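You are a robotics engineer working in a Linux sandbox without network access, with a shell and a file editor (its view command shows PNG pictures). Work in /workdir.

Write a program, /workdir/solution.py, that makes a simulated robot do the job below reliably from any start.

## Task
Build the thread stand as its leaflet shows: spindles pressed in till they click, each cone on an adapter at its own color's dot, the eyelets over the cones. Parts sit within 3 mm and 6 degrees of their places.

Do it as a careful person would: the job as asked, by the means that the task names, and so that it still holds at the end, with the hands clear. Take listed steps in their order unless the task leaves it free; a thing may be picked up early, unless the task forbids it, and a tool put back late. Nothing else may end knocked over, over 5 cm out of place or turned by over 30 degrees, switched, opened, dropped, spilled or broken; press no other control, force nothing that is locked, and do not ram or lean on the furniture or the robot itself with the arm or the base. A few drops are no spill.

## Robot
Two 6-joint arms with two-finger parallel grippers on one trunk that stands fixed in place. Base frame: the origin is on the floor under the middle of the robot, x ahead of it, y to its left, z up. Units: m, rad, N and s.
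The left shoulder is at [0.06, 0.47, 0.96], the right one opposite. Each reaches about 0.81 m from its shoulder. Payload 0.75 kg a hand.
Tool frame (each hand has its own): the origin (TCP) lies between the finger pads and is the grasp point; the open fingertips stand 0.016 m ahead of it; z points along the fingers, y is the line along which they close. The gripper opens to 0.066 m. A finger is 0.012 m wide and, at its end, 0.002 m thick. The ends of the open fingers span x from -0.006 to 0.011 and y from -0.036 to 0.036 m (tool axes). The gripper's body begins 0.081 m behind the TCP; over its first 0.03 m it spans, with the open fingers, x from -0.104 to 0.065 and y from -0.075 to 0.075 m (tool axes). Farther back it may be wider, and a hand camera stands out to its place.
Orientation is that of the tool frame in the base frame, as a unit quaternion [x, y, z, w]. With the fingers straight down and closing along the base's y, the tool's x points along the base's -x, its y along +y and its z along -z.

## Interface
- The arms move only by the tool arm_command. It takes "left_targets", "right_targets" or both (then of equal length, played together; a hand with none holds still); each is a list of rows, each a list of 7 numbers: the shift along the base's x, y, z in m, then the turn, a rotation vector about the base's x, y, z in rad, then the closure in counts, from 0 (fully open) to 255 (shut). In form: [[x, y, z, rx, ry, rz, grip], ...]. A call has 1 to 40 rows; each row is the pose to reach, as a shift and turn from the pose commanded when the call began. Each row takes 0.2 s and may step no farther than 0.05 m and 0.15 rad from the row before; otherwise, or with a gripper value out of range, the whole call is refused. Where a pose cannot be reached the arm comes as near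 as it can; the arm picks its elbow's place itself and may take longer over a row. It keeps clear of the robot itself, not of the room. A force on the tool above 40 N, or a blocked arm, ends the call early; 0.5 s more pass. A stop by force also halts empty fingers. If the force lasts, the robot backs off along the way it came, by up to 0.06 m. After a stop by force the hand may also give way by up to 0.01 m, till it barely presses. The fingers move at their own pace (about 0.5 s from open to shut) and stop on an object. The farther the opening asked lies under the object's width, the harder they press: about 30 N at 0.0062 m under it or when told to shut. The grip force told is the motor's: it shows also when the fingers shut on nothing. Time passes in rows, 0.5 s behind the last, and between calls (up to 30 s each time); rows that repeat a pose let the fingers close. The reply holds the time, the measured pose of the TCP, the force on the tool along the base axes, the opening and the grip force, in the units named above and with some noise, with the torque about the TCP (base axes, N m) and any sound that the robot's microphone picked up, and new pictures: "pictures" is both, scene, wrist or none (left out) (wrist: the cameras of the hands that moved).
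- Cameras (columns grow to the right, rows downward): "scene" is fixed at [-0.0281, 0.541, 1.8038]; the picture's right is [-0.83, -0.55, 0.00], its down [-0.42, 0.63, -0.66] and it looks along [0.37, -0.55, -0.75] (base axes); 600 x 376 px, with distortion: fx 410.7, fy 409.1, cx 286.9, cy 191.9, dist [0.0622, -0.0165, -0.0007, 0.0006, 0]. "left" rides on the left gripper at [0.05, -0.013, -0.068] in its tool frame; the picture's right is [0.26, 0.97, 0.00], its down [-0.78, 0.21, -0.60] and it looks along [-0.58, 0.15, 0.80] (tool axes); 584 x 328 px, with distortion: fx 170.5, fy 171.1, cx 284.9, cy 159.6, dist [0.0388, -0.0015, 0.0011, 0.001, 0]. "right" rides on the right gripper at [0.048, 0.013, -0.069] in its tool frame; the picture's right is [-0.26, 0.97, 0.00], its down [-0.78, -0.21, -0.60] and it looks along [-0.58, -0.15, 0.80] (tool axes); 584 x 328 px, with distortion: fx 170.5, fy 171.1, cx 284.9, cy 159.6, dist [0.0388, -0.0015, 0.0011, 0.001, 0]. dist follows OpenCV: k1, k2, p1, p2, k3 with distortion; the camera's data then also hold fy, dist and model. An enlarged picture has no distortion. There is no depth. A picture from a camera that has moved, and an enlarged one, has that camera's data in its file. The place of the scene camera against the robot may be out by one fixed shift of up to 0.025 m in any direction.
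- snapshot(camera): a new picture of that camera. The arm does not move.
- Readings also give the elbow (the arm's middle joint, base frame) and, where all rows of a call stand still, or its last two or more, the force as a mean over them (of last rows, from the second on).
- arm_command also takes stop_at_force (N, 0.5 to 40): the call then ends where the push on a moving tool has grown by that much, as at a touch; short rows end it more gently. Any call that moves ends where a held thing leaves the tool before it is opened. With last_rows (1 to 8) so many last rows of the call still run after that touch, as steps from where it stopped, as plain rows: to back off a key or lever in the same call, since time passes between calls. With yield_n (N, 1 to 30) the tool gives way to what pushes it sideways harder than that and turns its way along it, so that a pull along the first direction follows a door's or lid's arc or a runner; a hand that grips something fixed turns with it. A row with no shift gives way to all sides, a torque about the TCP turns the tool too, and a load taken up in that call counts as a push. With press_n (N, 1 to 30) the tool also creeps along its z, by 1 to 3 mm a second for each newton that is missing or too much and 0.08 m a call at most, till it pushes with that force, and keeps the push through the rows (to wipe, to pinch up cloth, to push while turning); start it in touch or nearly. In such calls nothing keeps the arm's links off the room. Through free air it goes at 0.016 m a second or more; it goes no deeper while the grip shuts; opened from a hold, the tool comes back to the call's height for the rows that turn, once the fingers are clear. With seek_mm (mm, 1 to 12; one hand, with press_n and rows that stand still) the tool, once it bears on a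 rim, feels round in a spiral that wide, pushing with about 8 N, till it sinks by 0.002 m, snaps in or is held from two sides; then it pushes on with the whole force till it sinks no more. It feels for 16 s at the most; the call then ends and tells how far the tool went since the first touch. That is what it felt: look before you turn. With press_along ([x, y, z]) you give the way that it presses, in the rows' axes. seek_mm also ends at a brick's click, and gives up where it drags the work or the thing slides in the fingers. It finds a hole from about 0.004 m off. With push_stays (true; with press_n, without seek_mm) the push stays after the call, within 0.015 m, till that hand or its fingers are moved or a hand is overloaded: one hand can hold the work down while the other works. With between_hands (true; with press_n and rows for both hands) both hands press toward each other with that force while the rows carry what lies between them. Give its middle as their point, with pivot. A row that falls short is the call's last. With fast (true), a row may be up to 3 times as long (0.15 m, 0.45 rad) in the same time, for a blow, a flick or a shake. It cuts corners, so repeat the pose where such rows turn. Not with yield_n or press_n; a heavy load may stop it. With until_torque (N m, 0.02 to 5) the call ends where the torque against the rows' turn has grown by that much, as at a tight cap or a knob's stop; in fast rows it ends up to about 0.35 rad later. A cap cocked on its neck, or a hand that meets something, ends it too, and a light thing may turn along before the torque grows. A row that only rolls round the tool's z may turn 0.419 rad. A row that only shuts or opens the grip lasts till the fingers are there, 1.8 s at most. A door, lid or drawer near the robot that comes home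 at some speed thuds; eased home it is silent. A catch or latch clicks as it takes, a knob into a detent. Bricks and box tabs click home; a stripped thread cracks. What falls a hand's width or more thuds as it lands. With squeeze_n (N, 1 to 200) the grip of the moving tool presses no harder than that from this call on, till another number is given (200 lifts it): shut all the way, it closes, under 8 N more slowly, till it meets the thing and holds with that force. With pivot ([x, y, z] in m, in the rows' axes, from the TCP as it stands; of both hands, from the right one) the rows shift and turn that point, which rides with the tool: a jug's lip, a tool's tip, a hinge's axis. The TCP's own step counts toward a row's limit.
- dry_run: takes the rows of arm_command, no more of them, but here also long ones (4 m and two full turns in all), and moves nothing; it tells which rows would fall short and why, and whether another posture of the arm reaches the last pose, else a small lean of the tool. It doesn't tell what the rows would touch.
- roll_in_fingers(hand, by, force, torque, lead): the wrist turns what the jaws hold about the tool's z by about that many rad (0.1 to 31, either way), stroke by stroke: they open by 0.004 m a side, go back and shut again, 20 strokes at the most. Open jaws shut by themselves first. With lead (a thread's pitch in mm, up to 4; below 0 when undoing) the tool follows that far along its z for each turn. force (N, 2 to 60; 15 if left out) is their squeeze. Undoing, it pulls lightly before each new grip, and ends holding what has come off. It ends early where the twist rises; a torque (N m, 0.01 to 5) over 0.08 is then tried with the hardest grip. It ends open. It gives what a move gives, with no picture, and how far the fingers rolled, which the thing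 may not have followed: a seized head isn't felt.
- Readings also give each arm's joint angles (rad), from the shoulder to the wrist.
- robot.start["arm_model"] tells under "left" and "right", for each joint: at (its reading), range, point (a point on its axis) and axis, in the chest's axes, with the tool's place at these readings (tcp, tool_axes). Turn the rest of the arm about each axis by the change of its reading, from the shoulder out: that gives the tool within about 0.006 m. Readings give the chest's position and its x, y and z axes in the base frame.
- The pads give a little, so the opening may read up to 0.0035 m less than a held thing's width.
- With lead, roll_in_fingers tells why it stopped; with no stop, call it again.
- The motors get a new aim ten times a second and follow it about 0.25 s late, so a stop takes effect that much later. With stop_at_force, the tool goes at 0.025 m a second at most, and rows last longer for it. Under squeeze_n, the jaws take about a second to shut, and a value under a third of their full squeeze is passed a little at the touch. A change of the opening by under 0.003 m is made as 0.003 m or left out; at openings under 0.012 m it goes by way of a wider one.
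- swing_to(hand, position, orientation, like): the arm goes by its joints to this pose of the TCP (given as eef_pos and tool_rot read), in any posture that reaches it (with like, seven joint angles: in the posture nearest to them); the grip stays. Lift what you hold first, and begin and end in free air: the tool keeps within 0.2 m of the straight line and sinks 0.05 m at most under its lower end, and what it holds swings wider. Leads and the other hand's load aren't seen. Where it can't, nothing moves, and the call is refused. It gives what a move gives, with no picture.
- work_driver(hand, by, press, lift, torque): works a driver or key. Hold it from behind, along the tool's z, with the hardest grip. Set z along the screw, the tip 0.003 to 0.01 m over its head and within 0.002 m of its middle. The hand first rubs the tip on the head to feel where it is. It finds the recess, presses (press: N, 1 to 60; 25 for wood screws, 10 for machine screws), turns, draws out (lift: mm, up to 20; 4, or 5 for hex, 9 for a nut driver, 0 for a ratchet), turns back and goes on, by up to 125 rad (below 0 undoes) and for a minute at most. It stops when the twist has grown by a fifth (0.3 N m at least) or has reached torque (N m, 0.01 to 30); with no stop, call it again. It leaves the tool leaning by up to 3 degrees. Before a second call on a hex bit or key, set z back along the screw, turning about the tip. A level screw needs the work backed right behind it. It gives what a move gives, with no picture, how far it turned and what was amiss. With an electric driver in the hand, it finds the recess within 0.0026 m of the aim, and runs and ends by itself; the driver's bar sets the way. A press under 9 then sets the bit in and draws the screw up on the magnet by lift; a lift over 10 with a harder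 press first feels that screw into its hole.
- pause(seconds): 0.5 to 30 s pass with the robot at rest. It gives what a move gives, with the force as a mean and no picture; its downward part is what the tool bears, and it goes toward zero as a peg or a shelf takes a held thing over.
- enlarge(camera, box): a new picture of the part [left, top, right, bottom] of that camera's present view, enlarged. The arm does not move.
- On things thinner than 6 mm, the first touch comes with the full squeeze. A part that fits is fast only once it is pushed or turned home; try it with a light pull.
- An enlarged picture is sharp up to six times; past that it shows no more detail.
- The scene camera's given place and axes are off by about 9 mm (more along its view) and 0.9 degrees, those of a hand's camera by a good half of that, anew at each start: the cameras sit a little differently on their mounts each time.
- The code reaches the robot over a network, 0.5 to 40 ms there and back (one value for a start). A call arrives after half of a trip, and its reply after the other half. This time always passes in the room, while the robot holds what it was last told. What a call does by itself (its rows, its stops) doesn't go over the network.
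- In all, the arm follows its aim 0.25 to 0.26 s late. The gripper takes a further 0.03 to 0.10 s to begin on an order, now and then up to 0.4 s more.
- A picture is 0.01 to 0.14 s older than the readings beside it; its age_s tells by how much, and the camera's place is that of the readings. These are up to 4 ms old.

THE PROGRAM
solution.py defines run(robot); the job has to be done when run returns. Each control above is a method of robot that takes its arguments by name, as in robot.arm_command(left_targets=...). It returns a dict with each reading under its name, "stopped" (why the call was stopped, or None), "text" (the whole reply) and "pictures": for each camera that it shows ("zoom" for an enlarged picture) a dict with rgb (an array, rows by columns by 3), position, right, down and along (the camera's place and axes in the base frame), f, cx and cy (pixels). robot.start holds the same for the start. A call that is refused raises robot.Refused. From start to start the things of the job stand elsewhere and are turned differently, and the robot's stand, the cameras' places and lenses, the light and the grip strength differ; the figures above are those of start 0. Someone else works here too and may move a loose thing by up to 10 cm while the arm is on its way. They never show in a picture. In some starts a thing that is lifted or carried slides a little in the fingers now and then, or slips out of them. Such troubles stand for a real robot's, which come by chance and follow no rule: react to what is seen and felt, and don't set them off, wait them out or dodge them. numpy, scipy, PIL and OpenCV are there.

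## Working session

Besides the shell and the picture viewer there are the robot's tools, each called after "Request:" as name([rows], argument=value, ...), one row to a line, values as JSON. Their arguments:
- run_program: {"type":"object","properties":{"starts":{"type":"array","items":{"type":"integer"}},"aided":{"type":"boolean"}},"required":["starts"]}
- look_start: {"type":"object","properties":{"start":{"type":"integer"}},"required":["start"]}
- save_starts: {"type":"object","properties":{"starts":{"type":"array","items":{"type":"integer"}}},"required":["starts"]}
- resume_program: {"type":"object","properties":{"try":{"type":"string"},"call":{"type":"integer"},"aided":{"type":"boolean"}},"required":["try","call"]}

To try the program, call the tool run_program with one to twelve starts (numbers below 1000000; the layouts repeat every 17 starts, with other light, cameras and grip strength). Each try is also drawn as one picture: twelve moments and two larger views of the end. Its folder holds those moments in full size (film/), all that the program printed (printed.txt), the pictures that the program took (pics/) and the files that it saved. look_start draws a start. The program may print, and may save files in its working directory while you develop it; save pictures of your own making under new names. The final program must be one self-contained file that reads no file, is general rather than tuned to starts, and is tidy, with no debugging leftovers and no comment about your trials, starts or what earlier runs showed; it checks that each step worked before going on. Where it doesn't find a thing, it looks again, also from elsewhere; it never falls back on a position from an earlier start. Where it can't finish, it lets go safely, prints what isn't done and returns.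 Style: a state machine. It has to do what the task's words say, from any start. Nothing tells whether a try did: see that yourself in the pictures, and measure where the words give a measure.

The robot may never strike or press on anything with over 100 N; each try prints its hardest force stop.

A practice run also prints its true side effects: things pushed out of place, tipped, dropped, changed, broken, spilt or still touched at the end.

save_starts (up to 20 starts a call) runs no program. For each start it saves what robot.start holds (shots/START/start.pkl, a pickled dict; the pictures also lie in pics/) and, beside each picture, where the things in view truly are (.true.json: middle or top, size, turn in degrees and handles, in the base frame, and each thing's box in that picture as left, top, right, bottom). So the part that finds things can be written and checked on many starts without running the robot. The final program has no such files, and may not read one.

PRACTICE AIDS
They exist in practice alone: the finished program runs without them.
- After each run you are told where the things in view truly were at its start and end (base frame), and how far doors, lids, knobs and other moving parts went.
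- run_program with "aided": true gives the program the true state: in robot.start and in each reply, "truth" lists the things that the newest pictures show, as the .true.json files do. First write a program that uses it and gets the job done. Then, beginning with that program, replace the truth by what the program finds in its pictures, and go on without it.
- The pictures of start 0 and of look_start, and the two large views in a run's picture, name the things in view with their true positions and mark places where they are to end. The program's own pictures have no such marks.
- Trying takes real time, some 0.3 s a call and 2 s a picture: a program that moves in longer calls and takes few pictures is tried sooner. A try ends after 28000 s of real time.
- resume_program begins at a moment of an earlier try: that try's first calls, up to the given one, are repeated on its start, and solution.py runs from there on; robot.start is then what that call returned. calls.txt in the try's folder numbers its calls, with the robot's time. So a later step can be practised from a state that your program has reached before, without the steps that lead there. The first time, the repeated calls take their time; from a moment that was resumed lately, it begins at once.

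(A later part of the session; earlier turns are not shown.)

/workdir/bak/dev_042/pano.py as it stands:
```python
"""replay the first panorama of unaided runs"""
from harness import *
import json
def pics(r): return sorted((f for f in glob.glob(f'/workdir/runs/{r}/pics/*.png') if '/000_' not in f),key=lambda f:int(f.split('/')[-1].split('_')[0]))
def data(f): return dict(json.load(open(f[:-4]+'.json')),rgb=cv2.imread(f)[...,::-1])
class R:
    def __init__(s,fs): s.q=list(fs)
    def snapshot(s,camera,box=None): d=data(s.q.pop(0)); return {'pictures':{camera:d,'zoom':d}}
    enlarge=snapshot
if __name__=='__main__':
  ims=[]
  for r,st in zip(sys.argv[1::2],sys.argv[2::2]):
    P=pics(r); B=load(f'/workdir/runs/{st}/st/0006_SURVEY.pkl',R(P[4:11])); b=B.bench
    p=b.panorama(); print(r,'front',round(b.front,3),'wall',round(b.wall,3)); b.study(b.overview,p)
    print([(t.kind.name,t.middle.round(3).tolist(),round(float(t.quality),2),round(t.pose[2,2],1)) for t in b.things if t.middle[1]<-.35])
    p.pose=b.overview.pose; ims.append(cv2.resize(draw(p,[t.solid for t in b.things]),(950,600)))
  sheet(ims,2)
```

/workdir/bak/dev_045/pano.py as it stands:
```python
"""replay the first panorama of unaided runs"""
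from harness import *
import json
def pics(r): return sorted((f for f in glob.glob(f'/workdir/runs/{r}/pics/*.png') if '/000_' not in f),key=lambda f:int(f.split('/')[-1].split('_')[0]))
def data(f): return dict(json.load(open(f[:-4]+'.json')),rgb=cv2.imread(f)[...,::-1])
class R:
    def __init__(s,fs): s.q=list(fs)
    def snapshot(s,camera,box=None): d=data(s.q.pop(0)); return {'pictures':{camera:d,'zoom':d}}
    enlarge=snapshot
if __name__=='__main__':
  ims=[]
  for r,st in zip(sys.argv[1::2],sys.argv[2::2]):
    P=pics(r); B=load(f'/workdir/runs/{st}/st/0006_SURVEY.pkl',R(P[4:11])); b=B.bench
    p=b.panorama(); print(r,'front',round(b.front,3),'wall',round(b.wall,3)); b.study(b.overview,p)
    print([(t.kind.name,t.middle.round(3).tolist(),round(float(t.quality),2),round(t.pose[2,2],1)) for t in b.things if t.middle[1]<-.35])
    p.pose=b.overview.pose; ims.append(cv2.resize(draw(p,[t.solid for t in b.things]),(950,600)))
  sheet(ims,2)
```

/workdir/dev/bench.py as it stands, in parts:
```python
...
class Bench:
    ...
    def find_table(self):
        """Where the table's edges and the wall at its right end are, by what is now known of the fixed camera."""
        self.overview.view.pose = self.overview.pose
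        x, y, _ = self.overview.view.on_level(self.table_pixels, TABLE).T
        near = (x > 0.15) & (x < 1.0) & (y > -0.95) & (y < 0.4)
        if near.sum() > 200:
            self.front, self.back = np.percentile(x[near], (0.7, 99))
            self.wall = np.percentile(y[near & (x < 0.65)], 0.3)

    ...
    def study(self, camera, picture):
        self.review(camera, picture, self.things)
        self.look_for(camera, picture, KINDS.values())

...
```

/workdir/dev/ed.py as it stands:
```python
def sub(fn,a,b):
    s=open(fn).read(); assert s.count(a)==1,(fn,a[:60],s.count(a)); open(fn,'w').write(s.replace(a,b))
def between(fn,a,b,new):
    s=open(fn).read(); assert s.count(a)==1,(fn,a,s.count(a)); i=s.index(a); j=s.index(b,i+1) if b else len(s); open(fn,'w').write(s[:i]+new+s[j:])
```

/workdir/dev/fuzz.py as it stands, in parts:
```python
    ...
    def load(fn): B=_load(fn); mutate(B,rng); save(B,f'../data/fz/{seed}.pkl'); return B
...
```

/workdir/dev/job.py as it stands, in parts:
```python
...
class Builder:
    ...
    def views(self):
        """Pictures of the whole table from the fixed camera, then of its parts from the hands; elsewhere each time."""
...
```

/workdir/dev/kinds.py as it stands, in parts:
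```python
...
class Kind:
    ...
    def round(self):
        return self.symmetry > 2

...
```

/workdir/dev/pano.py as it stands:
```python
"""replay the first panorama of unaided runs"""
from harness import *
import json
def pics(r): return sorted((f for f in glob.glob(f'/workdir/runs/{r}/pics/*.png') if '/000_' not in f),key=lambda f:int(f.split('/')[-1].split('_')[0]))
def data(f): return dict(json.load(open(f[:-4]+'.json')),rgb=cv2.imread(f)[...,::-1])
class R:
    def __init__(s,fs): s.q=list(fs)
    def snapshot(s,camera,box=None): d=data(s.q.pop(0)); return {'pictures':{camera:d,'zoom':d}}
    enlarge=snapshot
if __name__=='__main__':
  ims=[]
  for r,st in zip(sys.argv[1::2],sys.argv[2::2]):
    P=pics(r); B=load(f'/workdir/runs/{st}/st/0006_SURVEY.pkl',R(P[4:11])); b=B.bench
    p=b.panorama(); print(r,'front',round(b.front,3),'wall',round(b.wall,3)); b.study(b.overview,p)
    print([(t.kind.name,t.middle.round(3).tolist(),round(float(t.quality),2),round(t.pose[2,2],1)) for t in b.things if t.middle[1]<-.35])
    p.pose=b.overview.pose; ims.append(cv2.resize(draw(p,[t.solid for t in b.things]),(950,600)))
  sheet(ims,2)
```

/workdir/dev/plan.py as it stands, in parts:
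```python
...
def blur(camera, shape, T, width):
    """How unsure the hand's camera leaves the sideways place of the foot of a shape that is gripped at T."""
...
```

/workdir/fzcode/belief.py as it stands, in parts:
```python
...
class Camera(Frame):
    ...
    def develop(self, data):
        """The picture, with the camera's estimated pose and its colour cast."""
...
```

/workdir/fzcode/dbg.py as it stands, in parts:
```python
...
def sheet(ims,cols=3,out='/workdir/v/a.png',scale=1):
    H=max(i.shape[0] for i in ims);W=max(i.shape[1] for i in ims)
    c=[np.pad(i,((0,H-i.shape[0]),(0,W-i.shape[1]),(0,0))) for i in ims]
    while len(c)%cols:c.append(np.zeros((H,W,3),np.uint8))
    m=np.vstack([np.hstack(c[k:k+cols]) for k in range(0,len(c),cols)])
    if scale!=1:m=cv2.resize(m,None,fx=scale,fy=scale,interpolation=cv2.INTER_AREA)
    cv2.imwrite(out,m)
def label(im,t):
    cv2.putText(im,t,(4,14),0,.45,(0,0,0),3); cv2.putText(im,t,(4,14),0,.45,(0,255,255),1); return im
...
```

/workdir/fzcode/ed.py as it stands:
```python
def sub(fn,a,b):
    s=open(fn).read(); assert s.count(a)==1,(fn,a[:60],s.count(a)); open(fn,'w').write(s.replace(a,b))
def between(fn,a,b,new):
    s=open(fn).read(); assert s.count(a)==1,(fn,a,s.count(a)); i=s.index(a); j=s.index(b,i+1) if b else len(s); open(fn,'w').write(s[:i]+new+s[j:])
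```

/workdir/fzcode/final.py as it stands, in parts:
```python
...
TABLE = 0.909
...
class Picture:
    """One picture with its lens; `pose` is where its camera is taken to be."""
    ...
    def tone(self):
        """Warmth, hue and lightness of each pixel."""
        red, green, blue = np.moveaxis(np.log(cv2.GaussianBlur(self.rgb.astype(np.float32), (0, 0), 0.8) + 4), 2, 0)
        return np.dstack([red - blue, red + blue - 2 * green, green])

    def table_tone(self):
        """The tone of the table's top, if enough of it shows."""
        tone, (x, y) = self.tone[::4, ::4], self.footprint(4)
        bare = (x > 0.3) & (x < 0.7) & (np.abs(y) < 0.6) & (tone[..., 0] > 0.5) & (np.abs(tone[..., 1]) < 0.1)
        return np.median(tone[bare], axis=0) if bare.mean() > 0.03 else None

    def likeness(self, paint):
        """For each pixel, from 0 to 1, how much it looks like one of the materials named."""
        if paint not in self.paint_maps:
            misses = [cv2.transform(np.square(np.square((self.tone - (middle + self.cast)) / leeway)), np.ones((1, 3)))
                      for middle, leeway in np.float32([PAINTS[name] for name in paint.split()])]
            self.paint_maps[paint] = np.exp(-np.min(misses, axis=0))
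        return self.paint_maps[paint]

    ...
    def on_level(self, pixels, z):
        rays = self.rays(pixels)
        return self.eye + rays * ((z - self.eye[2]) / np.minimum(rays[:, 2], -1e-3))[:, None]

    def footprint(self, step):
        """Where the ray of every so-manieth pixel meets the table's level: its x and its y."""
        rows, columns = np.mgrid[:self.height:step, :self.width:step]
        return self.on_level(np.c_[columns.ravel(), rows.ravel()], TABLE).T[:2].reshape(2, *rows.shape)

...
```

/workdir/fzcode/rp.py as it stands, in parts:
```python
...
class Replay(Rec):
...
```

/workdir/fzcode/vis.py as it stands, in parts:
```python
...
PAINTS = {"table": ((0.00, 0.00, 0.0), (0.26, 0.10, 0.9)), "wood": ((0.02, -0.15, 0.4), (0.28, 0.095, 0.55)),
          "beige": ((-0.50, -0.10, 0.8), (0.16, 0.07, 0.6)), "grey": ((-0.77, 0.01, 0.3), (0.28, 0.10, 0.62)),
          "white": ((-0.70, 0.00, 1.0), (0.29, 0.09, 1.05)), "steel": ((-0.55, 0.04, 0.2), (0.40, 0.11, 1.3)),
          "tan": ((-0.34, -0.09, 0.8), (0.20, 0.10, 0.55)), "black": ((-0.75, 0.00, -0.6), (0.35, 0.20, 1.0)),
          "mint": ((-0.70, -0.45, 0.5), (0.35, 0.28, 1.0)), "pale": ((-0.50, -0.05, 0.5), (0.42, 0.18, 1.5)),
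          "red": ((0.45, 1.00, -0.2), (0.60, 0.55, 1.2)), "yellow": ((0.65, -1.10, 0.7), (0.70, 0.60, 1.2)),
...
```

View /workdir/v/a.png

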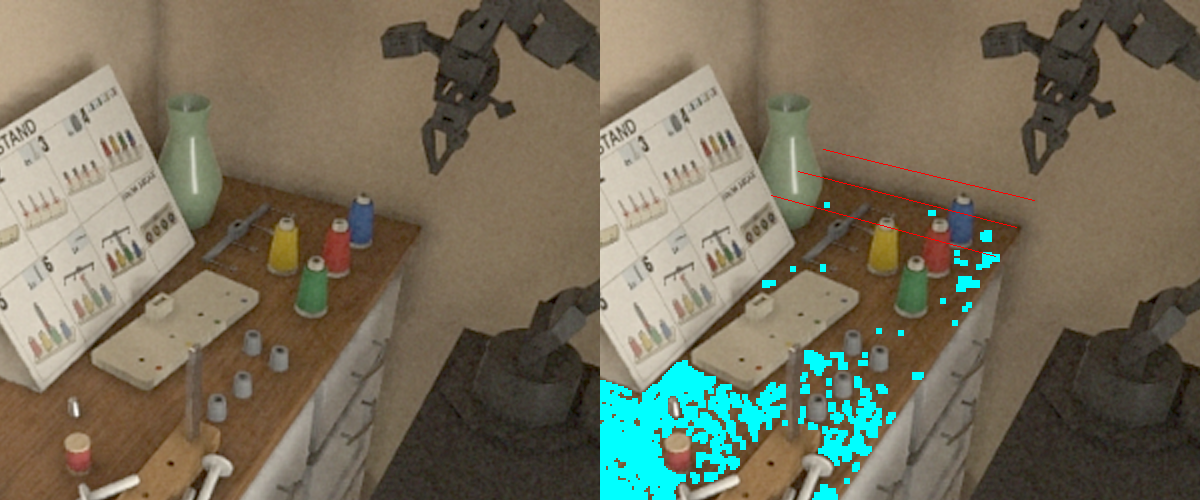

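```bash
cd /workdir/dev; sed -n 1,400p belief.py | sed -n '/^class Camera/,$p'; cat > z4.py <<'E'
from pano import *
rows=[]
for d in sorted(glob.glob('/workdir/runs/0[234]*_start*')):
    r=d.split('/')[-1]; P=[f for f in pics(r) if f.endswith('_scene.png')]
    if not P: continue
    n=int(r.split('start')[1]); rows.append((n,P[0]))
seen={}
for n,f in rows: seen.setdefault(n,f)
print(len(seen)); pickle.dump(seen,open('/tmp/scenes.pkl','wb'))
E
python z4.py
```

```text
class Camera(Frame):
    """A camera whose true mount is learnt from what it sees."""

    def __init__(self, belief, robot, name, arm=None):
        self.robot, self.name, self.arm, self.casts = robot, name, arm, []
        self.view = Picture(robot.start["pictures"][name])
        if arm:
            self.told_mount = inv(arm.reading) @ self.view.pose
            super().__init__(belief, self.told_mount, spread(5 * MM, 0.6 * DEG), arm)
        else:
            super().__init__(belief, self.view.pose, spread(14 * MM, 0.8 * DEG))

    def pixels(self, points):
        self.view.pose = self.pose
        return self.view.project(points)

    def level_doubt(self, point):
        """Covariance of the table's height and slant at a point, as this camera sees it."""
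        J = self.slope(point) * np.c_[[0, 0, 1, 1, 1, 0]]
        return J @ self.belief.cov @ J.T

    def shoot(self, points=None):
        """The data of a new picture: the whole view, or enlarged to what it takes to show the points."""
        size = np.array([self.view.width, self.view.height])
        part = 1.0
        if points is not None:
            pixels = self.pixels(points).clip(0, size)
            part = max((np.ptp(pixels, axis=0) / size).max() * 1.05, 1 / 6)
        if part > 0.8:
            return self.robot.snapshot(camera=self.name)["pictures"][self.name]
        corner = ((pixels.min(0) + pixels.max(0) - part * size) / 2).clip(0, size * (1 - part))
        box = [int(v) for v in np.r_[corner, corner + part * size]]
        return self.robot.enlarge(camera=self.name, box=box)["pictures"]["zoom"]

    def develop(self, data):
        """The picture, with the camera's estimated pose and its colour cast."""
        picture = Picture(data)
        if self.arm:
            self.arm.creep_to(picture.pose @ inv(self.told_mount))
        picture.pose = self.pose
        table = picture.table_tone()
        if table is not None:
            self.casts.append(table)
        if self.casts:
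            picture.cast[:2] = np.median(self.casts, axis=0)[:2]
        picture.cast[2] = picture.cast[2] if table is None else table[2]
        return picture

    def take(self, points=None):
        return self.develop(self.shoot(points))

    def measure(self, picture, thing, blockers, seen=None):
        """Fit the thing to a picture just taken and, if it is really there, learn from that."""
        picture.pose, T, kind = self.pose, thing.pose, thing.kind
        H, doubt = self.belief.relation(thing, self)
        doubt = 1.5 * doubt + kind.model_doubt
        found = (fit(picture, kind.shape, kind.sheen, T, doubt, blockers) if seen is None
                 else refine(picture, kind.shape, kind.paint, seen, T, doubt, blockers))
        step = gap(found.pose, T)
        pull = np.linalg.solve(doubt, step)
        if not kind.tracks(found) or step @ pull > 25:
            return None
        self.belief.learn(H, found.info, pull + found.info @ step, kind.model_doubt)
        picture.pose = self.pose
        return found
128
```

```bash
cd /workdir/dev; cat > z5.py <<'E'
from pano import *
S=pickle.load(open('/tmp/scenes.pkl','rb'))
W={0:-.686,1:-.633,2:-.635,3:-.627,4:-.627,5:-.638,6:-.733,7:-.632,8:-.682,9:-.633,10:-.738,11:-.636,12:-.675,13:-.685,14:-.682,15:-.628,16:-.68}
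F={0:.337,1:.354,2:.345,3:.285,4:.33,5:.391,6:.285,7:.338,8:.298,9:.394,10:.288,11:.349,12:.397,13:.343,14:.287,15:.3,16:.3}
def pic(n):
    p=Picture(data(S[n])); p.cast[:]=p.table_tone(); return p
def edges(p,px):
    x,y,_=p.on_level(px,TABLE).T; near=(x>.15)&(x<1)&(y>-.95)&(y<.4)
    return (*np.percentile(x[near],(.7,99)),np.percentile(y[near&(x<.65)],.3))
def old(p):
    bare=(p.likeness('table')>.5).astype(np.uint8)
    return np.argwhere(cv2.morphologyEx(bare,cv2.MORPH_OPEN,np.ones((3,3))))[:,::-1]
if __name__=='__main__':
  rows=[]
  for n in S:
    p=pic(n); x,y=p.footprint(1); w,f=W[n%17],F[n%17]; t=cv2.GaussianBlur(p.tone,(0,0),1.5)-p.cast
    far=(x>f+.02)&(x<f+.25)&(y>w+.025)&(y<w+.06); wall=(x>f)&(x<f+.3)&(y<w-.03)&(y>w-.1); dr=(x<f-.03)&(x>f-.1)&(y>w+.05)&(y<0)
    e=edges(p,old(p)); rows.append(np.r_[n,(e[2]-w)*1e3,(e[0]-f)*1e3,p.cast,np.median(t[far],0),np.median(t[wall],0),np.median(t[dr],0)])
  rows=np.array(rows); rows=rows[np.argsort(rows[:,1])]
  print(rows[:5]); print(rows[-14:]); print(np.percentile(rows,(0,5,50,95,100),axis=0))
E
python z5.py
```

```text
Traceback (most recent call last):
  File "/workdir/dev/z5.py", line 18, in <module>
    e=edges(p,old(p)); rows.append(np.r_[n,(e[2]-w)*1e3,(e[0]-f)*1e3,p.cast,np.median(t[far],0),np.median(t[wall],0),np.median(t[dr],0)])
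  File "/workdir/dev/z5.py", line 8, in edges
    x,y,_=p.on_level(px,TABLE).T; near=(x>.15)&(x<1)&(y>-.95)&(y<.4)
          ~~~~~~~~~~^^^^^^^^^^
  File "/workdir/dev/vis.py", line 89, in on_level
    rays = self.rays(pixels)
  File "/workdir/dev/vis.py", line 85, in rays
    xy = cv2.undistortPoints(bent[:, None], np.eye(3), self.dist)[:, 0]
         ~~~~~~~~~~~~~~~~~~~^^^^^^^^^^^^^^^^^^^^^^^^^^^^^^^^^^^^^
cv2.error: OpenCV(4.12.0) /io/opencv/modules/calib3d/src/undistort.dispatch.cpp:347: error: (-215:Assertion failed) CV_IS_MAT(_src) && CV_IS_MAT(_dst) && (_src->rows == 1 || _src->cols == 1) && (_dst->rows == 1 || _dst->cols == 1) && _src->cols + _src->rows - 1 == _dst->rows + _dst->cols - 1 && (CV_MAT_TYPE(_src->type) == CV_32FC2 || CV_MAT_TYPE(_src->type) == CV_64FC2) && (CV_MAT_TYPE(_dst->type) == CV_32FC2 || CV_MAT_TYPE(_dst->type) == CV_64FC2) in function 'cvUndistortPointsInternal'
```

```bash
cd /workdir/dev; python - <<'E'
from z5 import *
bad=[]
for n in S:
    p=Picture(data(S[n])); t=p.table_tone()
    if t is None or len(old(pic(n)))<3000: print(n,S[n],t,p.rgb.mean((0,1)),t is not None and len(old(pic(n)))); bad.append(n)
if bad: sheet([cv2.imread(S[n]) for n in bad[:4]],2)
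E
```

```text
174 /workdir/runs/030_start174/pics/009_scene.png None [117.91 108.84  99.63] False
```

View /workdir/runs/030_start174/pics/009_scene.png

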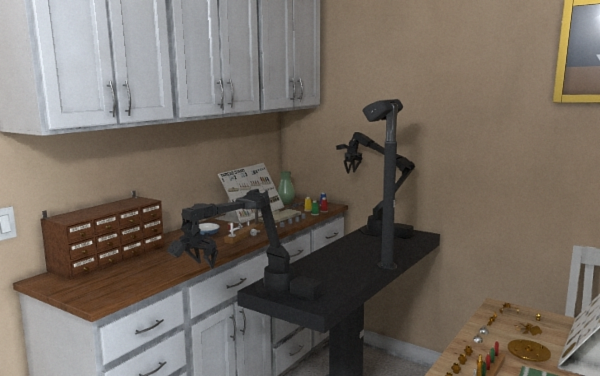

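```bash
cd /workdir/dev; cat ../runs/030_start174/printed.txt | head; ls ../runs | grep start174; python - <<'E'
from z5 import *
rows=[]
for n in S:
    p=Picture(data(S[n])); tone,(x,y)=p.tone[::4,::4],p.footprint(4); m=(x>.42)&(x<.7)&(np.abs(y)<.6)
    bare = (x > 0.3) & (x < 0.7) & (np.abs(y) < 0.6) & (tone[..., 0] > 0.5) & (np.abs(tone[..., 1]) < 0.1)
    w=m&(tone[...,0]>np.percentile(tone[m][:,0],55))
    rows.append(np.r_[n,bare.mean()*100,np.median(tone[w],0),np.median(tone[bare],0) if bare.any() else (0,0,0)])
rows=np.array(rows); print(rows[np.argsort(rows[:,1])][:12]); print(np.percentile(rows,(0,5,50,95,100),axis=0))
E
```

```text
done 14 calls 650 wall 1652 cpu 200 rss 289
030_start174
[[174.     0.67   0.55  -0.02   3.95   0.66  -0.01   3.89]
 [185.     4.61   0.63   0.01   4.35   0.64   0.     4.33]
 [402.     5.33   0.94  -0.08   3.92   0.89  -0.06   3.83]
 [131.     5.36   0.93  -0.1    4.08   0.85  -0.05   4.1 ]
 [119.     6.65   0.88  -0.04   4.02   0.85  -0.03   4.  ]
 [342.     6.67   0.91  -0.05   3.95   0.87  -0.03   3.92]
 [122.     7.06   0.8   -0.01   4.06   0.81  -0.02   4.07]
 [600.     7.47   1.02  -0.11   3.83   0.94  -0.06   3.83]
 [181.     7.75   0.9   -0.1    4.25   0.84  -0.07   4.2 ]
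 [130.     7.89   0.63  -0.11   4.24   0.58  -0.08   4.25]
 [352.     8.26   0.82  -0.11   4.31   0.76  -0.08   4.32]
 [601.     8.55   1.05  -0.11   3.96   0.97  -0.07   4.02]]
[[119.     0.67   0.55  -0.11   3.71   0.58  -0.08   3.75]
 [125.35   7.2    0.72  -0.1    3.88   0.67  -0.07   3.93]
 [310.5   13.05   0.83  -0.04   4.13   0.79  -0.03   4.14]
 [602.65  22.19   0.94   0.01   4.39   0.92   0.01   4.37]
 [609.    24.92   1.05   0.07   4.49   0.99   0.07   4.47]]
```

```bash
cd /workdir/dev; ls ../runs/030_start174/pics | head -14 | tr '\n' ' '; cat ../runs/030_start174/pics/009_scene.json; echo; cat ../runs/030_start174/pics/000_scene.json; echo; head -14 ../runs/030_start174/calls.txt | cut -c1-150; ls ../runs/030_start174/pics | grep scene | tr '\n' ' '
```

```text
000_left.json 000_left.png 000_right.json 000_right.png 000_scene.json 000_scene.png 001_left.json 001_left.png 002_zoom.json 002_zoom.png 006_right.json 006_right.png 007_zoom.json 007_zoom.png {"position": [-1.1303, 2.0707, 1.6966], "right": [-0.8198, -0.5727, 0.0], "down": [-0.1293, 0.1851, -0.9742], "along": [0.5579, -0.7986, -0.2258], "f": 513.3, "cx": 286.9, "cy": 191.9, "fy": 511.3, "dist": [0.0622, -0.0165, -0.0007, 0.0006, 0], "model": "radial", "age_s": 0.047}
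{"position": [-1.1303, 2.0707, 1.6966], "right": [-0.8198, -0.5727, 0.0], "down": [-0.1293, 0.1851, -0.9742], "along": [0.5579, -0.7986, -0.2258], "f": 513.3, "cx": 286.9, "cy": 191.9, "fy": 511.3, "dist": [0.0622, -0.0165, -0.0007, 0.0006, 0], "model": "radial", "age_s": 0.039}
1 0.1 s snapshot
2 0.3 s enlarge
3 9.3 s arm_command
4 10.4 s arm_command
5 10.5 s snapshot
6 10.7 s enlarge
7 14.2 s arm_command
8 14.2 s snapshot
9 14.2 s enlarge
10 14.3 s enlarge
11 14.3 s enlarge
12 14.3 s enlarge
13 14.3 s enlarge
14 14.4 s enlarge
000_scene.json 000_scene.png 009_scene.json 009_scene.png 
```

```bash
cd /workdir/dev; python - <<'E'
from z5 import *
import collections
rows=[(n%17,n,*np.round(json.load(open(S[n][:-4]+'.json'))['position'],2),json.load(open(S[n][:-4]+'.json'))['f']) for n in S]
rows=np.array(sorted(rows)); 
for L in range(17):
    r=rows[rows[:,0]==L]; print(L,len(r),r[:,2:].min(0),r[:,2:].max(0))
print(rows[rows[:,2]<-.5])
E
```

```text
0 8 [ -0.44  -0.25   1.59 483.8 ] [  0.08   1.02   2.02 513.3 ]
1 9 [ -0.2   -0.08   1.6  369.2 ] [  0.2    0.73   2.08 513.3 ]
2 6 [ -0.24   0.08   1.64 412.  ] [  0.2    1.33   1.93 513.3 ]
3 7 [ -0.45  -0.38   1.62 470.9 ] [  0.16   1.08   2.05 513.3 ]
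4 8 [ -1.13   0.37   1.54 410.6 ] [  0.18   2.07   1.83 513.3 ]
5 6 [ -0.31   0.36   1.54 440.  ] [  0.21   0.76   2.06 513.3 ]
6 6 [ -0.28   0.48   1.6  470.5 ] [ -0.     0.98   1.81 513.3 ]
7 7 [ -0.06  -0.29   1.62 378.8 ] [  0.2    0.97   2.3  513.3 ]
8 8 [ -0.17   0.46   1.67 458.5 ] [  0.04   0.78   2.06 513.3 ]
9 9 [ -0.04  -0.52   1.61 365.4 ] [  0.25   0.7    2.08 513.3 ]
10 8 [ -0.25   0.38   1.59 462.9 ] [  0.04   0.63   1.88 513.3 ]
11 8 [ -0.46  -0.33   1.73 360.9 ] [  0.2    1.17   2.04 513.3 ]
12 9 [ -0.18  -0.49   1.57 360.3 ] [  0.19   0.78   2.13 513.3 ]
13 8 [ -0.31   0.44   1.73 392.2 ] [  0.18   0.7    2.21 513.3 ]
14 7 [ -0.27   0.44   1.6  447.4 ] [  0.07   0.76   2.03 513.3 ]
15 7 [ -0.29  -0.26   1.41 510.6 ] [  0.13   1.45   2.04 513.3 ]
16 7 [ -0.43  -0.04   1.73 422.3 ] [  0.09   0.72   1.98 513.3 ]
[[  4.   174.    -1.13   2.07   1.7  513.3 ]]
```

```bash
cd /workdir/dev; cat > z6.py <<'E'
from z5 import *
def tt(p,lo=-.1,hi=.1):
    tone,(x,y)=p.tone[::4,::4],p.footprint(4)
    bare=(x>.3)&(x<.7)&(np.abs(y)<.6)&(tone[...,0]>.5)&(tone[...,1]>lo)&(tone[...,1]<hi)
    return np.median(tone[bare],0)
if __name__=='__main__':
  rows=[]
  for n in S:
    p=Picture(data(S[n])); c0=tt(p); p.cast[:]=c0 if n!=174 else (.75,0,4.2); e=edges(p,old(p)) if len(old(p)) else (0,0,0)
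    p.paint_maps={}; p.cast[:]=c1=tt(p,-.22,.2); e1=edges(p,old(p))
    x,y=p.footprint(1); w,f=W[n%17],F[n%17]; t=cv2.GaussianBlur(p.tone,(0,0),1.5)-p.cast
    far=(x>f+.02)&(x<f+.25)&(y>w+.025)&(y<w+.06); wall=(x>f)&(x<f+.3)&(y<w-.03)&(y>w-.1); dr=(x<f-.03)&(x>f-.1)&(y>w+.05)&(y<0)
    rows.append(np.r_[n,(e[2]-w)*1e3,(e1[2]-w)*1e3,(e1[0]-f)*1e3,c1-c0,np.median(t[far],0),np.median(t[wall],0),np.median(t[dr],0)])
  rows=np.array(rows); rows=rows[np.argsort(rows[:,1])]
  print(rows[:5]); print(rows[-14:]); print(np.percentile(rows,(0,5,50,95,100),axis=0))
E
python z6.py
```

```text
[[ 318.   -141.84 -141.38   11.16    0.     -0.      0.      0.     -0.12   -0.24    0.03    0.02   -0.36   -0.69    0.      0.33]
 [ 227.   -106.81 -106.14   22.92    0.02   -0.01   -0.01    0.01    0.07   -0.26   -0.11    0.01   -0.21   -0.75    0.03    0.61]
 [ 344.    -84.48  -84.19   23.21    0.01   -0.      0.01    0.05    0.01   -0.01   -0.21    0.      0.     -0.48   -0.03    0.57]
 [ 172.    -77.76  -77.45    1.93    0.01   -0.      0.     -0.42    0.     -0.02   -0.09    0.02   -0.15   -0.7     0.02    0.61]
 [ 119.    -69.86  -69.66   -2.01    0.     -0.      0.01   -0.13    0.02   -0.1    -0.14    0.01   -0.12   -0.79    0.03    0.8 ]]
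[[510.    24.55  25.05  -4.91   0.    -0.     0.     0.02   0.01  -0.25  -0.48  -0.04   0.64  -0.79   0.02   0.75]
 [341.    29.1   29.1   17.19   0.    -0.     0.01  -0.1   -0.01  -0.11  -0.46  -0.05   0.71  -0.49  -0.04   0.61]
 [152.    30.11  30.21   5.74   0.01  -0.01  -0.01  -0.06  -0.01  -0.18  -0.47  -0.04   0.65  -0.69   0.01   0.52]
 [507.    30.44  30.71   5.16   0.01  -0.     0.01  -0.05  -0.01  -0.27  -0.42  -0.05   0.54  -0.69   0.01   0.44]
 [228.    30.75  30.75  -9.86   0.    -0.     0.01  -0.07   0.1   -0.13  -0.45  -0.04   0.61  -0.66  -0.     0.58]
 [415.    33.31  34.14 -13.71   0.01  -0.01   0.01  -0.15   0.02  -0.14  -0.48  -0.05   0.72  -0.78   0.03   0.7 ]
 [605.    34.91  34.87  14.14   0.01  -0.     0.     0.01   0.01  -0.21  -0.47  -0.02   0.71  -0.73   0.03   0.55]
 [600.    38.4   38.44  10.73   0.03  -0.03   0.    -0.25   0.04  -0.01  -0.5   -0.01   0.71  -0.53   0.01   0.7 ]
 [171.    39.64  40.01  -8.85   0.01  -0.01   0.01  -0.24   0.    -0.01  -0.49  -0.03   0.69  -0.7    0.01   0.73]
 [400.    40.67  40.81   0.92   0.    -0.     0.01  -0.25  -0.    -0.13  -0.47  -0.05   0.78  -0.74   0.02   0.71]
 [606.    41.56  41.56   9.41   0.    -0.    -0.    -0.09  -0.03  -0.13  -0.44  -0.05   0.94  -0.68  -0.01   0.57]
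 [404.    54.25  54.32  21.99   0.    -0.     0.    -0.27   0.    -0.06  -0.48  -0.04   0.68  -0.52  -0.02   0.49]
 [184.    58.33  58.35 -22.91   0.    -0.     0.    -0.44  -0.02   0.25  -0.49  -0.04   0.73  -0.7    0.01   0.66]
 [601.   132.61  90.59  10.96   0.03  -0.03  -0.03   0.05  -0.06  -0.66  -0.43  -0.04   0.19  -0.66   0.01   0.1 ]]
[[ 119.   -141.84 -141.38  -73.07   -0.01   -0.05   -0.05   -0.44   -0.12   -0.66   -0.67   -0.07   -0.36   -0.82   -0.05   -0.07]
 [ 125.35  -67.62  -67.25  -18.16    0.     -0.01   -0.03   -0.27   -0.04   -0.37   -0.5    -0.06   -0.13   -0.8    -0.02    0.33]
 [ 310.5   -15.01  -15.14    7.37    0.01   -0.      0.      0.      0.     -0.15   -0.44   -0.03    0.51   -0.7     0.01    0.58]
 [ 602.65   37.18   37.19   28.17    0.02   -0.      0.01    0.1     0.12   -0.01   -0.18    0.01    0.85   -0.5     0.04    0.78]
 [ 609.    132.61   90.59   45.12    0.06    0.01    0.02    0.13    0.19    0.25    0.03    0.02    0.95   -0.09    0.05    0.82]]
```

```bash
cd /workdir/dev; grep -n '"table"' *.py | grep -v '^z\|old' | head; cat > z7.py <<'E'
from z6 import *
import vis
def new(p,lee,k=5):
    vis.PAINTS['t2']=((0,0,-.1),lee); p.paint_maps={}
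    bare=(cv2.blur(p.likeness('t2'),(3,3))>.5).astype(np.uint8)
    return np.argwhere(cv2.morphologyEx(bare,cv2.MORPH_OPEN,np.ones((3,3))))[:,::-1]
rows=[]; ims={}
for n in S:
    p=Picture(data(S[n])); p.cast[:]=tt(p) if n!=174 else (.75,0,4.2); o=old(p); e=np.array(edges(p,o)) if len(o) else np.zeros(3)
    p.cast[:]=tt(p,-.22,.2)if n!=174 else (.75,0,4.2); px=new(p,(.26,.17,1.3)); e1=np.array(edges(p,px)); w=W[n%17]
    rows.append(np.r_[n,(e[2]-w)*1e3,(e1-e)*1e3])
    im=((p.rgb[...,::-1]/255.)**.6*255).astype(np.uint8).copy(); im[px[:,1],px[:,0]]=(255,255,0); im[o[:,1],o[:,0]]=(255,0,0); ims[n]=label(im,str(n))
rows=np.array(rows); rows=rows[np.argsort(rows[:,4])]
print(rows[:12]); print(rows[-3:]); print(np.percentile(rows,(0,5,50,95,100),axis=0))
print(rows[np.argsort(rows[:,2])][[0,1,2,3,-2,-1]])
sheet([ims[int(n)] for n in rows[:6,0]],2)
E
python z7.py
```

```text
bench.py:74:        bare = (camera.develop(whole).likeness("table") > 0.5).astype(np.uint8)
final.py:412:PAINTS = {"table": ((0.00, 0.00, 0.0), (0.26, 0.10, 0.9)), "wood": ((0.02, -0.15, 0.4), (0.28, 0.095, 0.55)),
final.py:1239:        mask = cv2.morphologyEx((picture.likeness("table") > 0.5).astype(np.uint8), cv2.MORPH_OPEN, np.ones((3, 3)))
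vis.py:10:PAINTS = {"table": ((0.00, 0.00, 0.0), (0.26, 0.10, 0.9)), "wood": ((0.02, -0.15, 0.4), (0.28, 0.095, 0.55)),
[[601.   132.61  -2.23  -0.55 -95.76]
 [213.    -6.84  -1.61   0.71  -7.81]
 [607.    -9.53   0.16   0.51  -6.5 ]
 [608.   -14.9    0.59  -0.23  -4.36]
 [185.     7.26  -0.79  -3.48  -3.5 ]
 [145.   -25.23   0.23   0.44  -2.41]
 [234.   -34.79   0.52   0.56  -2.2 ]
 [500.    -2.94   0.98  75.7   -1.91]
 [170.     4.68   0.44  64.3   -1.69]
 [205.   -21.35   0.47   0.16  -1.27]
 [131.   -50.86  -3.88  -5.35  -1.16]
 [177.     9.6    0.99  22.48  -1.11]]
[[148.   -38.96   0.27  -0.81   2.45]
 [600.    38.4    0.44   0.06   2.47]
 [174.    17.73  -0.49  12.68   7.48]]
[[ 119.   -141.84   -3.88   -8.08  -95.76]
 [ 125.35  -67.62   -0.03   -1.45   -2.1 ]
 [ 310.5   -15.01    0.35   -0.43    0.7 ]
 [ 602.65   37.18    0.68   42.09    2.13]
 [ 609.    132.61    0.99  158.08    7.48]]
[[131.   -50.86  -3.88  -5.35  -1.16]
 [601.   132.61  -2.23  -0.55 -95.76]
 [213.    -6.84  -1.61   0.71  -7.81]
 [185.     7.26  -0.79  -3.48  -3.5 ]
 [500.    -2.94   0.98  75.7   -1.91]
 [177.     9.6    0.99  22.48  -1.11]]
```

View /workdir/v/a.png

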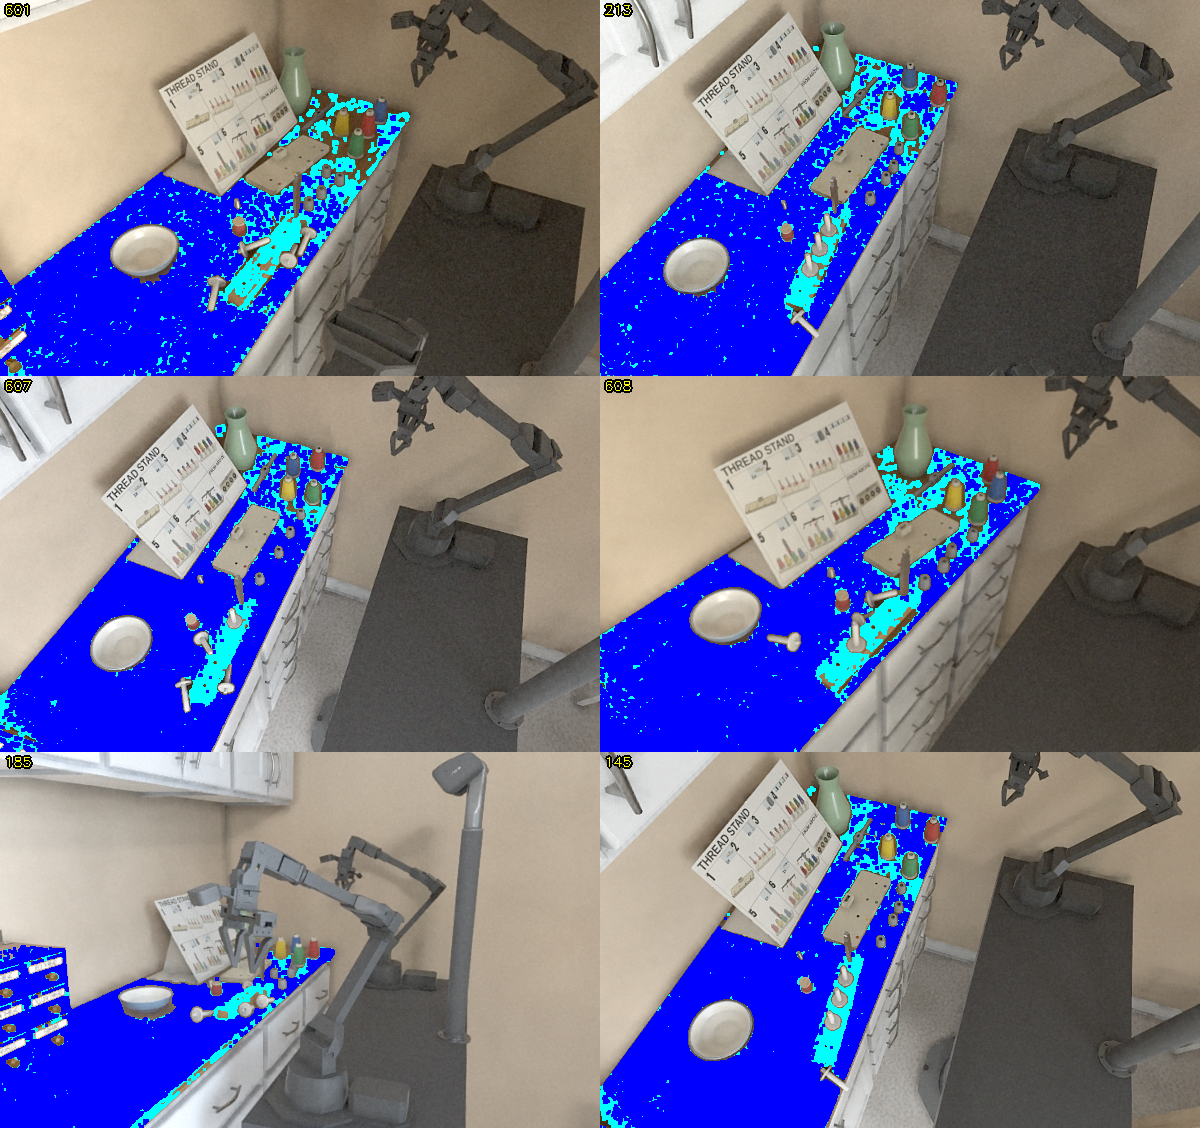

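```bash
cd /workdir/dev; sed -i 's/^sheet(.*/r=rows[np.argsort(-rows[:,3])]; print(r[:10]); sheet([ims[int(n)] for n in r[:4,0]],2)/' z7.py; python z7.py | tail -10
```

```text
[[ 190.    -22.73    0.87  158.08   -0.74]
 [ 406.    -21.85    0.76  149.63   -0.02]
 [ 606.     41.56    0.49  100.89    0.09]
 [ 500.     -2.94    0.98   75.7    -1.91]
 [ 170.      4.68    0.44   64.3    -1.69]
 [ 351.     -4.96    0.16   60.29   -0.03]
 [ 227.   -106.81    0.49   44.68    1.79]
 [ 128.     15.02    0.2    37.28    0.01]
 [ 508.    -30.59    0.76   32.49   -0.17]
 [ 119.    -69.86    0.39   29.26    2.2 ]]
```

View /workdir/v/a.png

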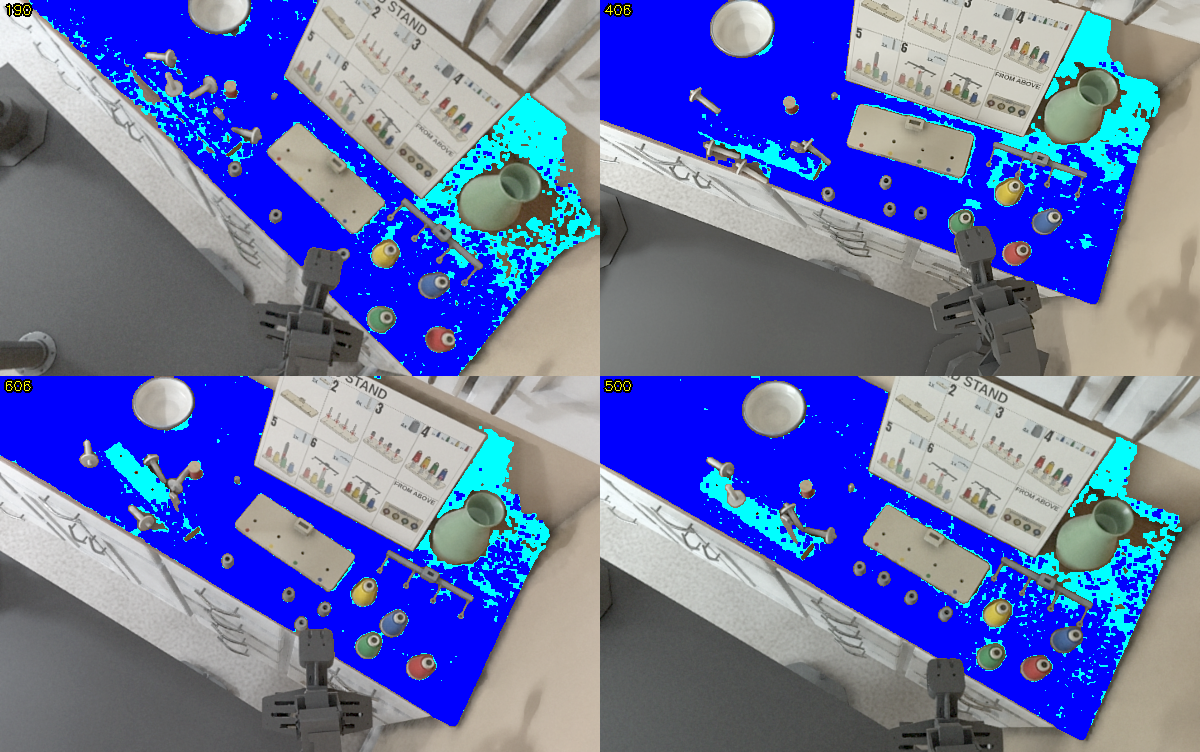

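```bash
cd /workdir/dev; grep -n "TABLE =" *.py | head -3; grep -n "\.back" bench.py plan.py job.py harness.py; python - <<'E'
from ed import *
sub('vis.py','''{"table": ((0.00, 0.00, 0.0), (0.26, 0.10, 0.9)), "wood"''','''{"table": ((0.00, 0.00, -0.1), (0.26, 0.17, 1.3)), "wood"''')
sub('vis.py','''(np.abs(tone[..., 1]) < 0.1)''','''(np.abs(tone[..., 1]) < 0.2)''')
sub('bench.py','''        bare = (camera.develop(whole).likeness("table") > 0.5).astype(np.uint8)
''','''        bare = (cv2.blur(camera.develop(whole).likeness("table"), (3, 3)) > 0.5).astype(np.uint8)
''')
sub('bench.py','''            self.front, self.back = np.percentile(x[near], (0.7, 99))
''','''            self.front = np.percentile(x[near], 0.7)
            self.back = self.front + TABLE_DEPTH
''')
E
sed -n '/^TABLE =/,+3p' shapes.py; cat y7.py
```

```text
final.py:286:TABLE = 0.909
shapes.py:140:TABLE = 0.909
bench.py:25:        self.table_pixels, self.front, self.back, self.wall = None, 0.2, 0.9, -0.8
bench.py:80:        region = box_corners((self.front - 0.03, self.wall, TABLE), (self.back, 0.42, TABLE + 0.25))
bench.py:89:            self.front, self.back = np.percentile(x[near], (0.7, 99))
bench.py:193:        known, spent = self.accounted_for(camera, picture, kind), ~picture.over(self.front, self.back, self.wall)
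bench.py:273:        likeness, beyond = picture.likeness(kind.paint), ~picture.over(self.front, self.back, self.wall)
TABLE = 0.909
PLATE_TOP = 0.018
HOLES = [np.array([-0.0139, y, PLATE_TOP]) for y in (0.099, 0.033, -0.033, -0.099)]
DOTS = [np.array([-0.0427, hole[1], 0.0185]) for hole in HOLES]
"""bar found in the first panorama of recorded runs, against what the run itself found"""
from rp import *
for f in sorted(glob.glob('/workdir/runs/04[24]*/st/0006_SURVEY.pkl'))[int(sys.argv[1])::2]+(['/workdir/runs/044_start510/st/0702_SURVEY.pkl'] if sys.argv[1]=='0' else []):
    d=f.split('/st/')[0]; R=Replay(d,int(f.split('/')[-1][:4])); B=load(f,R); b=B.bench
    try:
        cam,pic=next(B.views()); b.study(cam,pic)
    except Diverged: print('div'); continue
    old=load(sorted(glob.glob(d+'/st/*_PICK.pkl'))[0]).bench; t=b.one('bar')
    print(d[14:],len(b.things),len(old.things),t and (mmdeg(gap(t.pose,old.one('bar').pose)),t.middle,t.pose[:3,2],round(t.quality,2)),flush=True)
    if '0702' in f and t: B.step=B.due; c=B.best_pick(); print('pick',c and (c[1].side,desc(c[2])))
```

```bash
cd /workdir/dev; python - <<'E'
from ed import *
sub('shapes.py','TABLE = 0.909\n','TABLE, TABLE_DEPTH = 0.909, 0.505\n')
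E
cat > z8.py <<'E'
"""things found in the first panorama of recorded runs, against what the run itself knew after its first survey"""
from rp import *
fs=sorted(glob.glob('/workdir/runs/04[1246]*/st/0006_SURVEY.pkl'))
for f in fs[int(sys.argv[1])::2]:
    d=f.split('/st/')[0]; R=Replay(d,int(f.split('/')[-1][:4])); B=load(f,R); b=B.bench
    try:
        cam,pic=next(B.views()); b.study(cam,pic)
    except Diverged: print(d,'div'); continue
    old=load(sorted(glob.glob(d+'/st/*_PICK.pkl'))[0]).bench
    near=lambda t,ts: any(o.kind is t.kind and np.linalg.norm(o.middle-t.middle)<.035 for o in ts)
    print(d[14:],len(b.things),len(old.things),f'wall {b.wall:.3f}/{old.wall:.3f} front {b.front:.3f}/{old.front:.3f}','missed',[t.kind.name for t in old.things if not near(t,b.things)],'extra',[(t.kind.name,round(float(t.quality),2)) for t in b.things if not near(t,old.things)],flush=True)
E
(python z8.py 0 > /tmp/a0 2>&1 &  python z8.py 1 > /tmp/a1 2>&1; wait); sort /tmp/a0 /tmp/a1
```

```text
041_start403 21 21 wall -0.677/-0.671 front 0.404/0.398 missed [] extra []
041_start404 21 21 wall -0.675/-0.626 front 0.359/0.365 missed [] extra []
041_start407 21 21 wall -0.679/-0.680 front 0.304/0.301 missed [] extra []
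041_start408 21 21 wall -0.699/-0.689 front 0.313/0.313 missed ['vase', 'red cone', 'bar'] extra [('vase', 0.54), ('red cone', 0.64), ('bar', 0.62)]
041_start409 20 21 wall -0.649/-0.658 front 0.341/0.348 missed ['thimble'] extra []
042_start409 20 21 wall -0.649/-0.634 front 0.341/0.356 missed ['thimble'] extra []
042_start410 20 21 wall -0.639/-0.637 front 0.358/0.345 missed ['thimble'] extra []
042_start411 20 21 wall -0.639/-0.625 front 0.275/0.285 missed ['spindle', 'red cone'] extra [('red cone', 0.36)]
042_start412 20 20 wall -0.619/-0.625 front 0.342/0.330 missed [] extra []
042_start413 21 21 wall -0.630/-0.638 front 0.394/0.391 missed [] extra []
042_start414 21 21 wall -0.719/-0.728 front 0.270/0.281 missed [] extra []
042_start416 20 21 wall -0.688/-0.685 front 0.294/0.297 missed ['thimble'] extra []
042_start426 21 21 wall -0.635/-0.634 front 0.316/0.346 missed ['blue cone'] extra [('blue cone', 0.66)]
042_start443 21 21 wall -0.632/-0.627 front 0.341/0.356 missed [] extra []
044_start500 20 21 wall -0.637/-0.642 front 0.360/0.349 missed ['thimble'] extra []
044_start501 21 21 wall -0.683/-0.679 front 0.302/0.300 missed [] extra []
044_start502 21 21 wall -0.622/-0.624 front 0.400/0.394 missed [] extra []
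044_start503 21 21 wall -0.722/-0.735 front 0.290/0.288 missed [] extra []
044_start504 21 21 wall -0.640/-0.635 front 0.363/0.349 missed [] extra []
044_start505 21 21 wall -0.671/-0.675 front 0.395/0.395 missed [] extra []
044_start506 21 21 wall -0.680/-0.686 front 0.340/0.342 missed [] extra []
044_start507 21 21 wall -0.661/-0.682 front 0.288/0.286 missed ['blue cone'] extra [('blue cone', 0.48)]
044_start508 19 21 wall -0.656/-0.634 front 0.307/0.301 missed ['thimble', 'spindle'] extra []
044_start509 21 21 wall -0.680/-0.682 front 0.289/0.300 missed [] extra []
044_start510 21 21 wall -0.679/-0.685 front 0.334/0.337 missed [] extra []
044_start511 20 21 wall -0.623/-0.631 front 0.356/0.356 missed ['thimble'] extra []
046_start601 20 20 wall -0.713/-0.625 front 0.293/0.297 missed ['thimble'] extra [('blue cone', 0.7)]
046_start607 21 21 wall -0.702/-0.677 front 0.396/0.401 missed [] extra []
```

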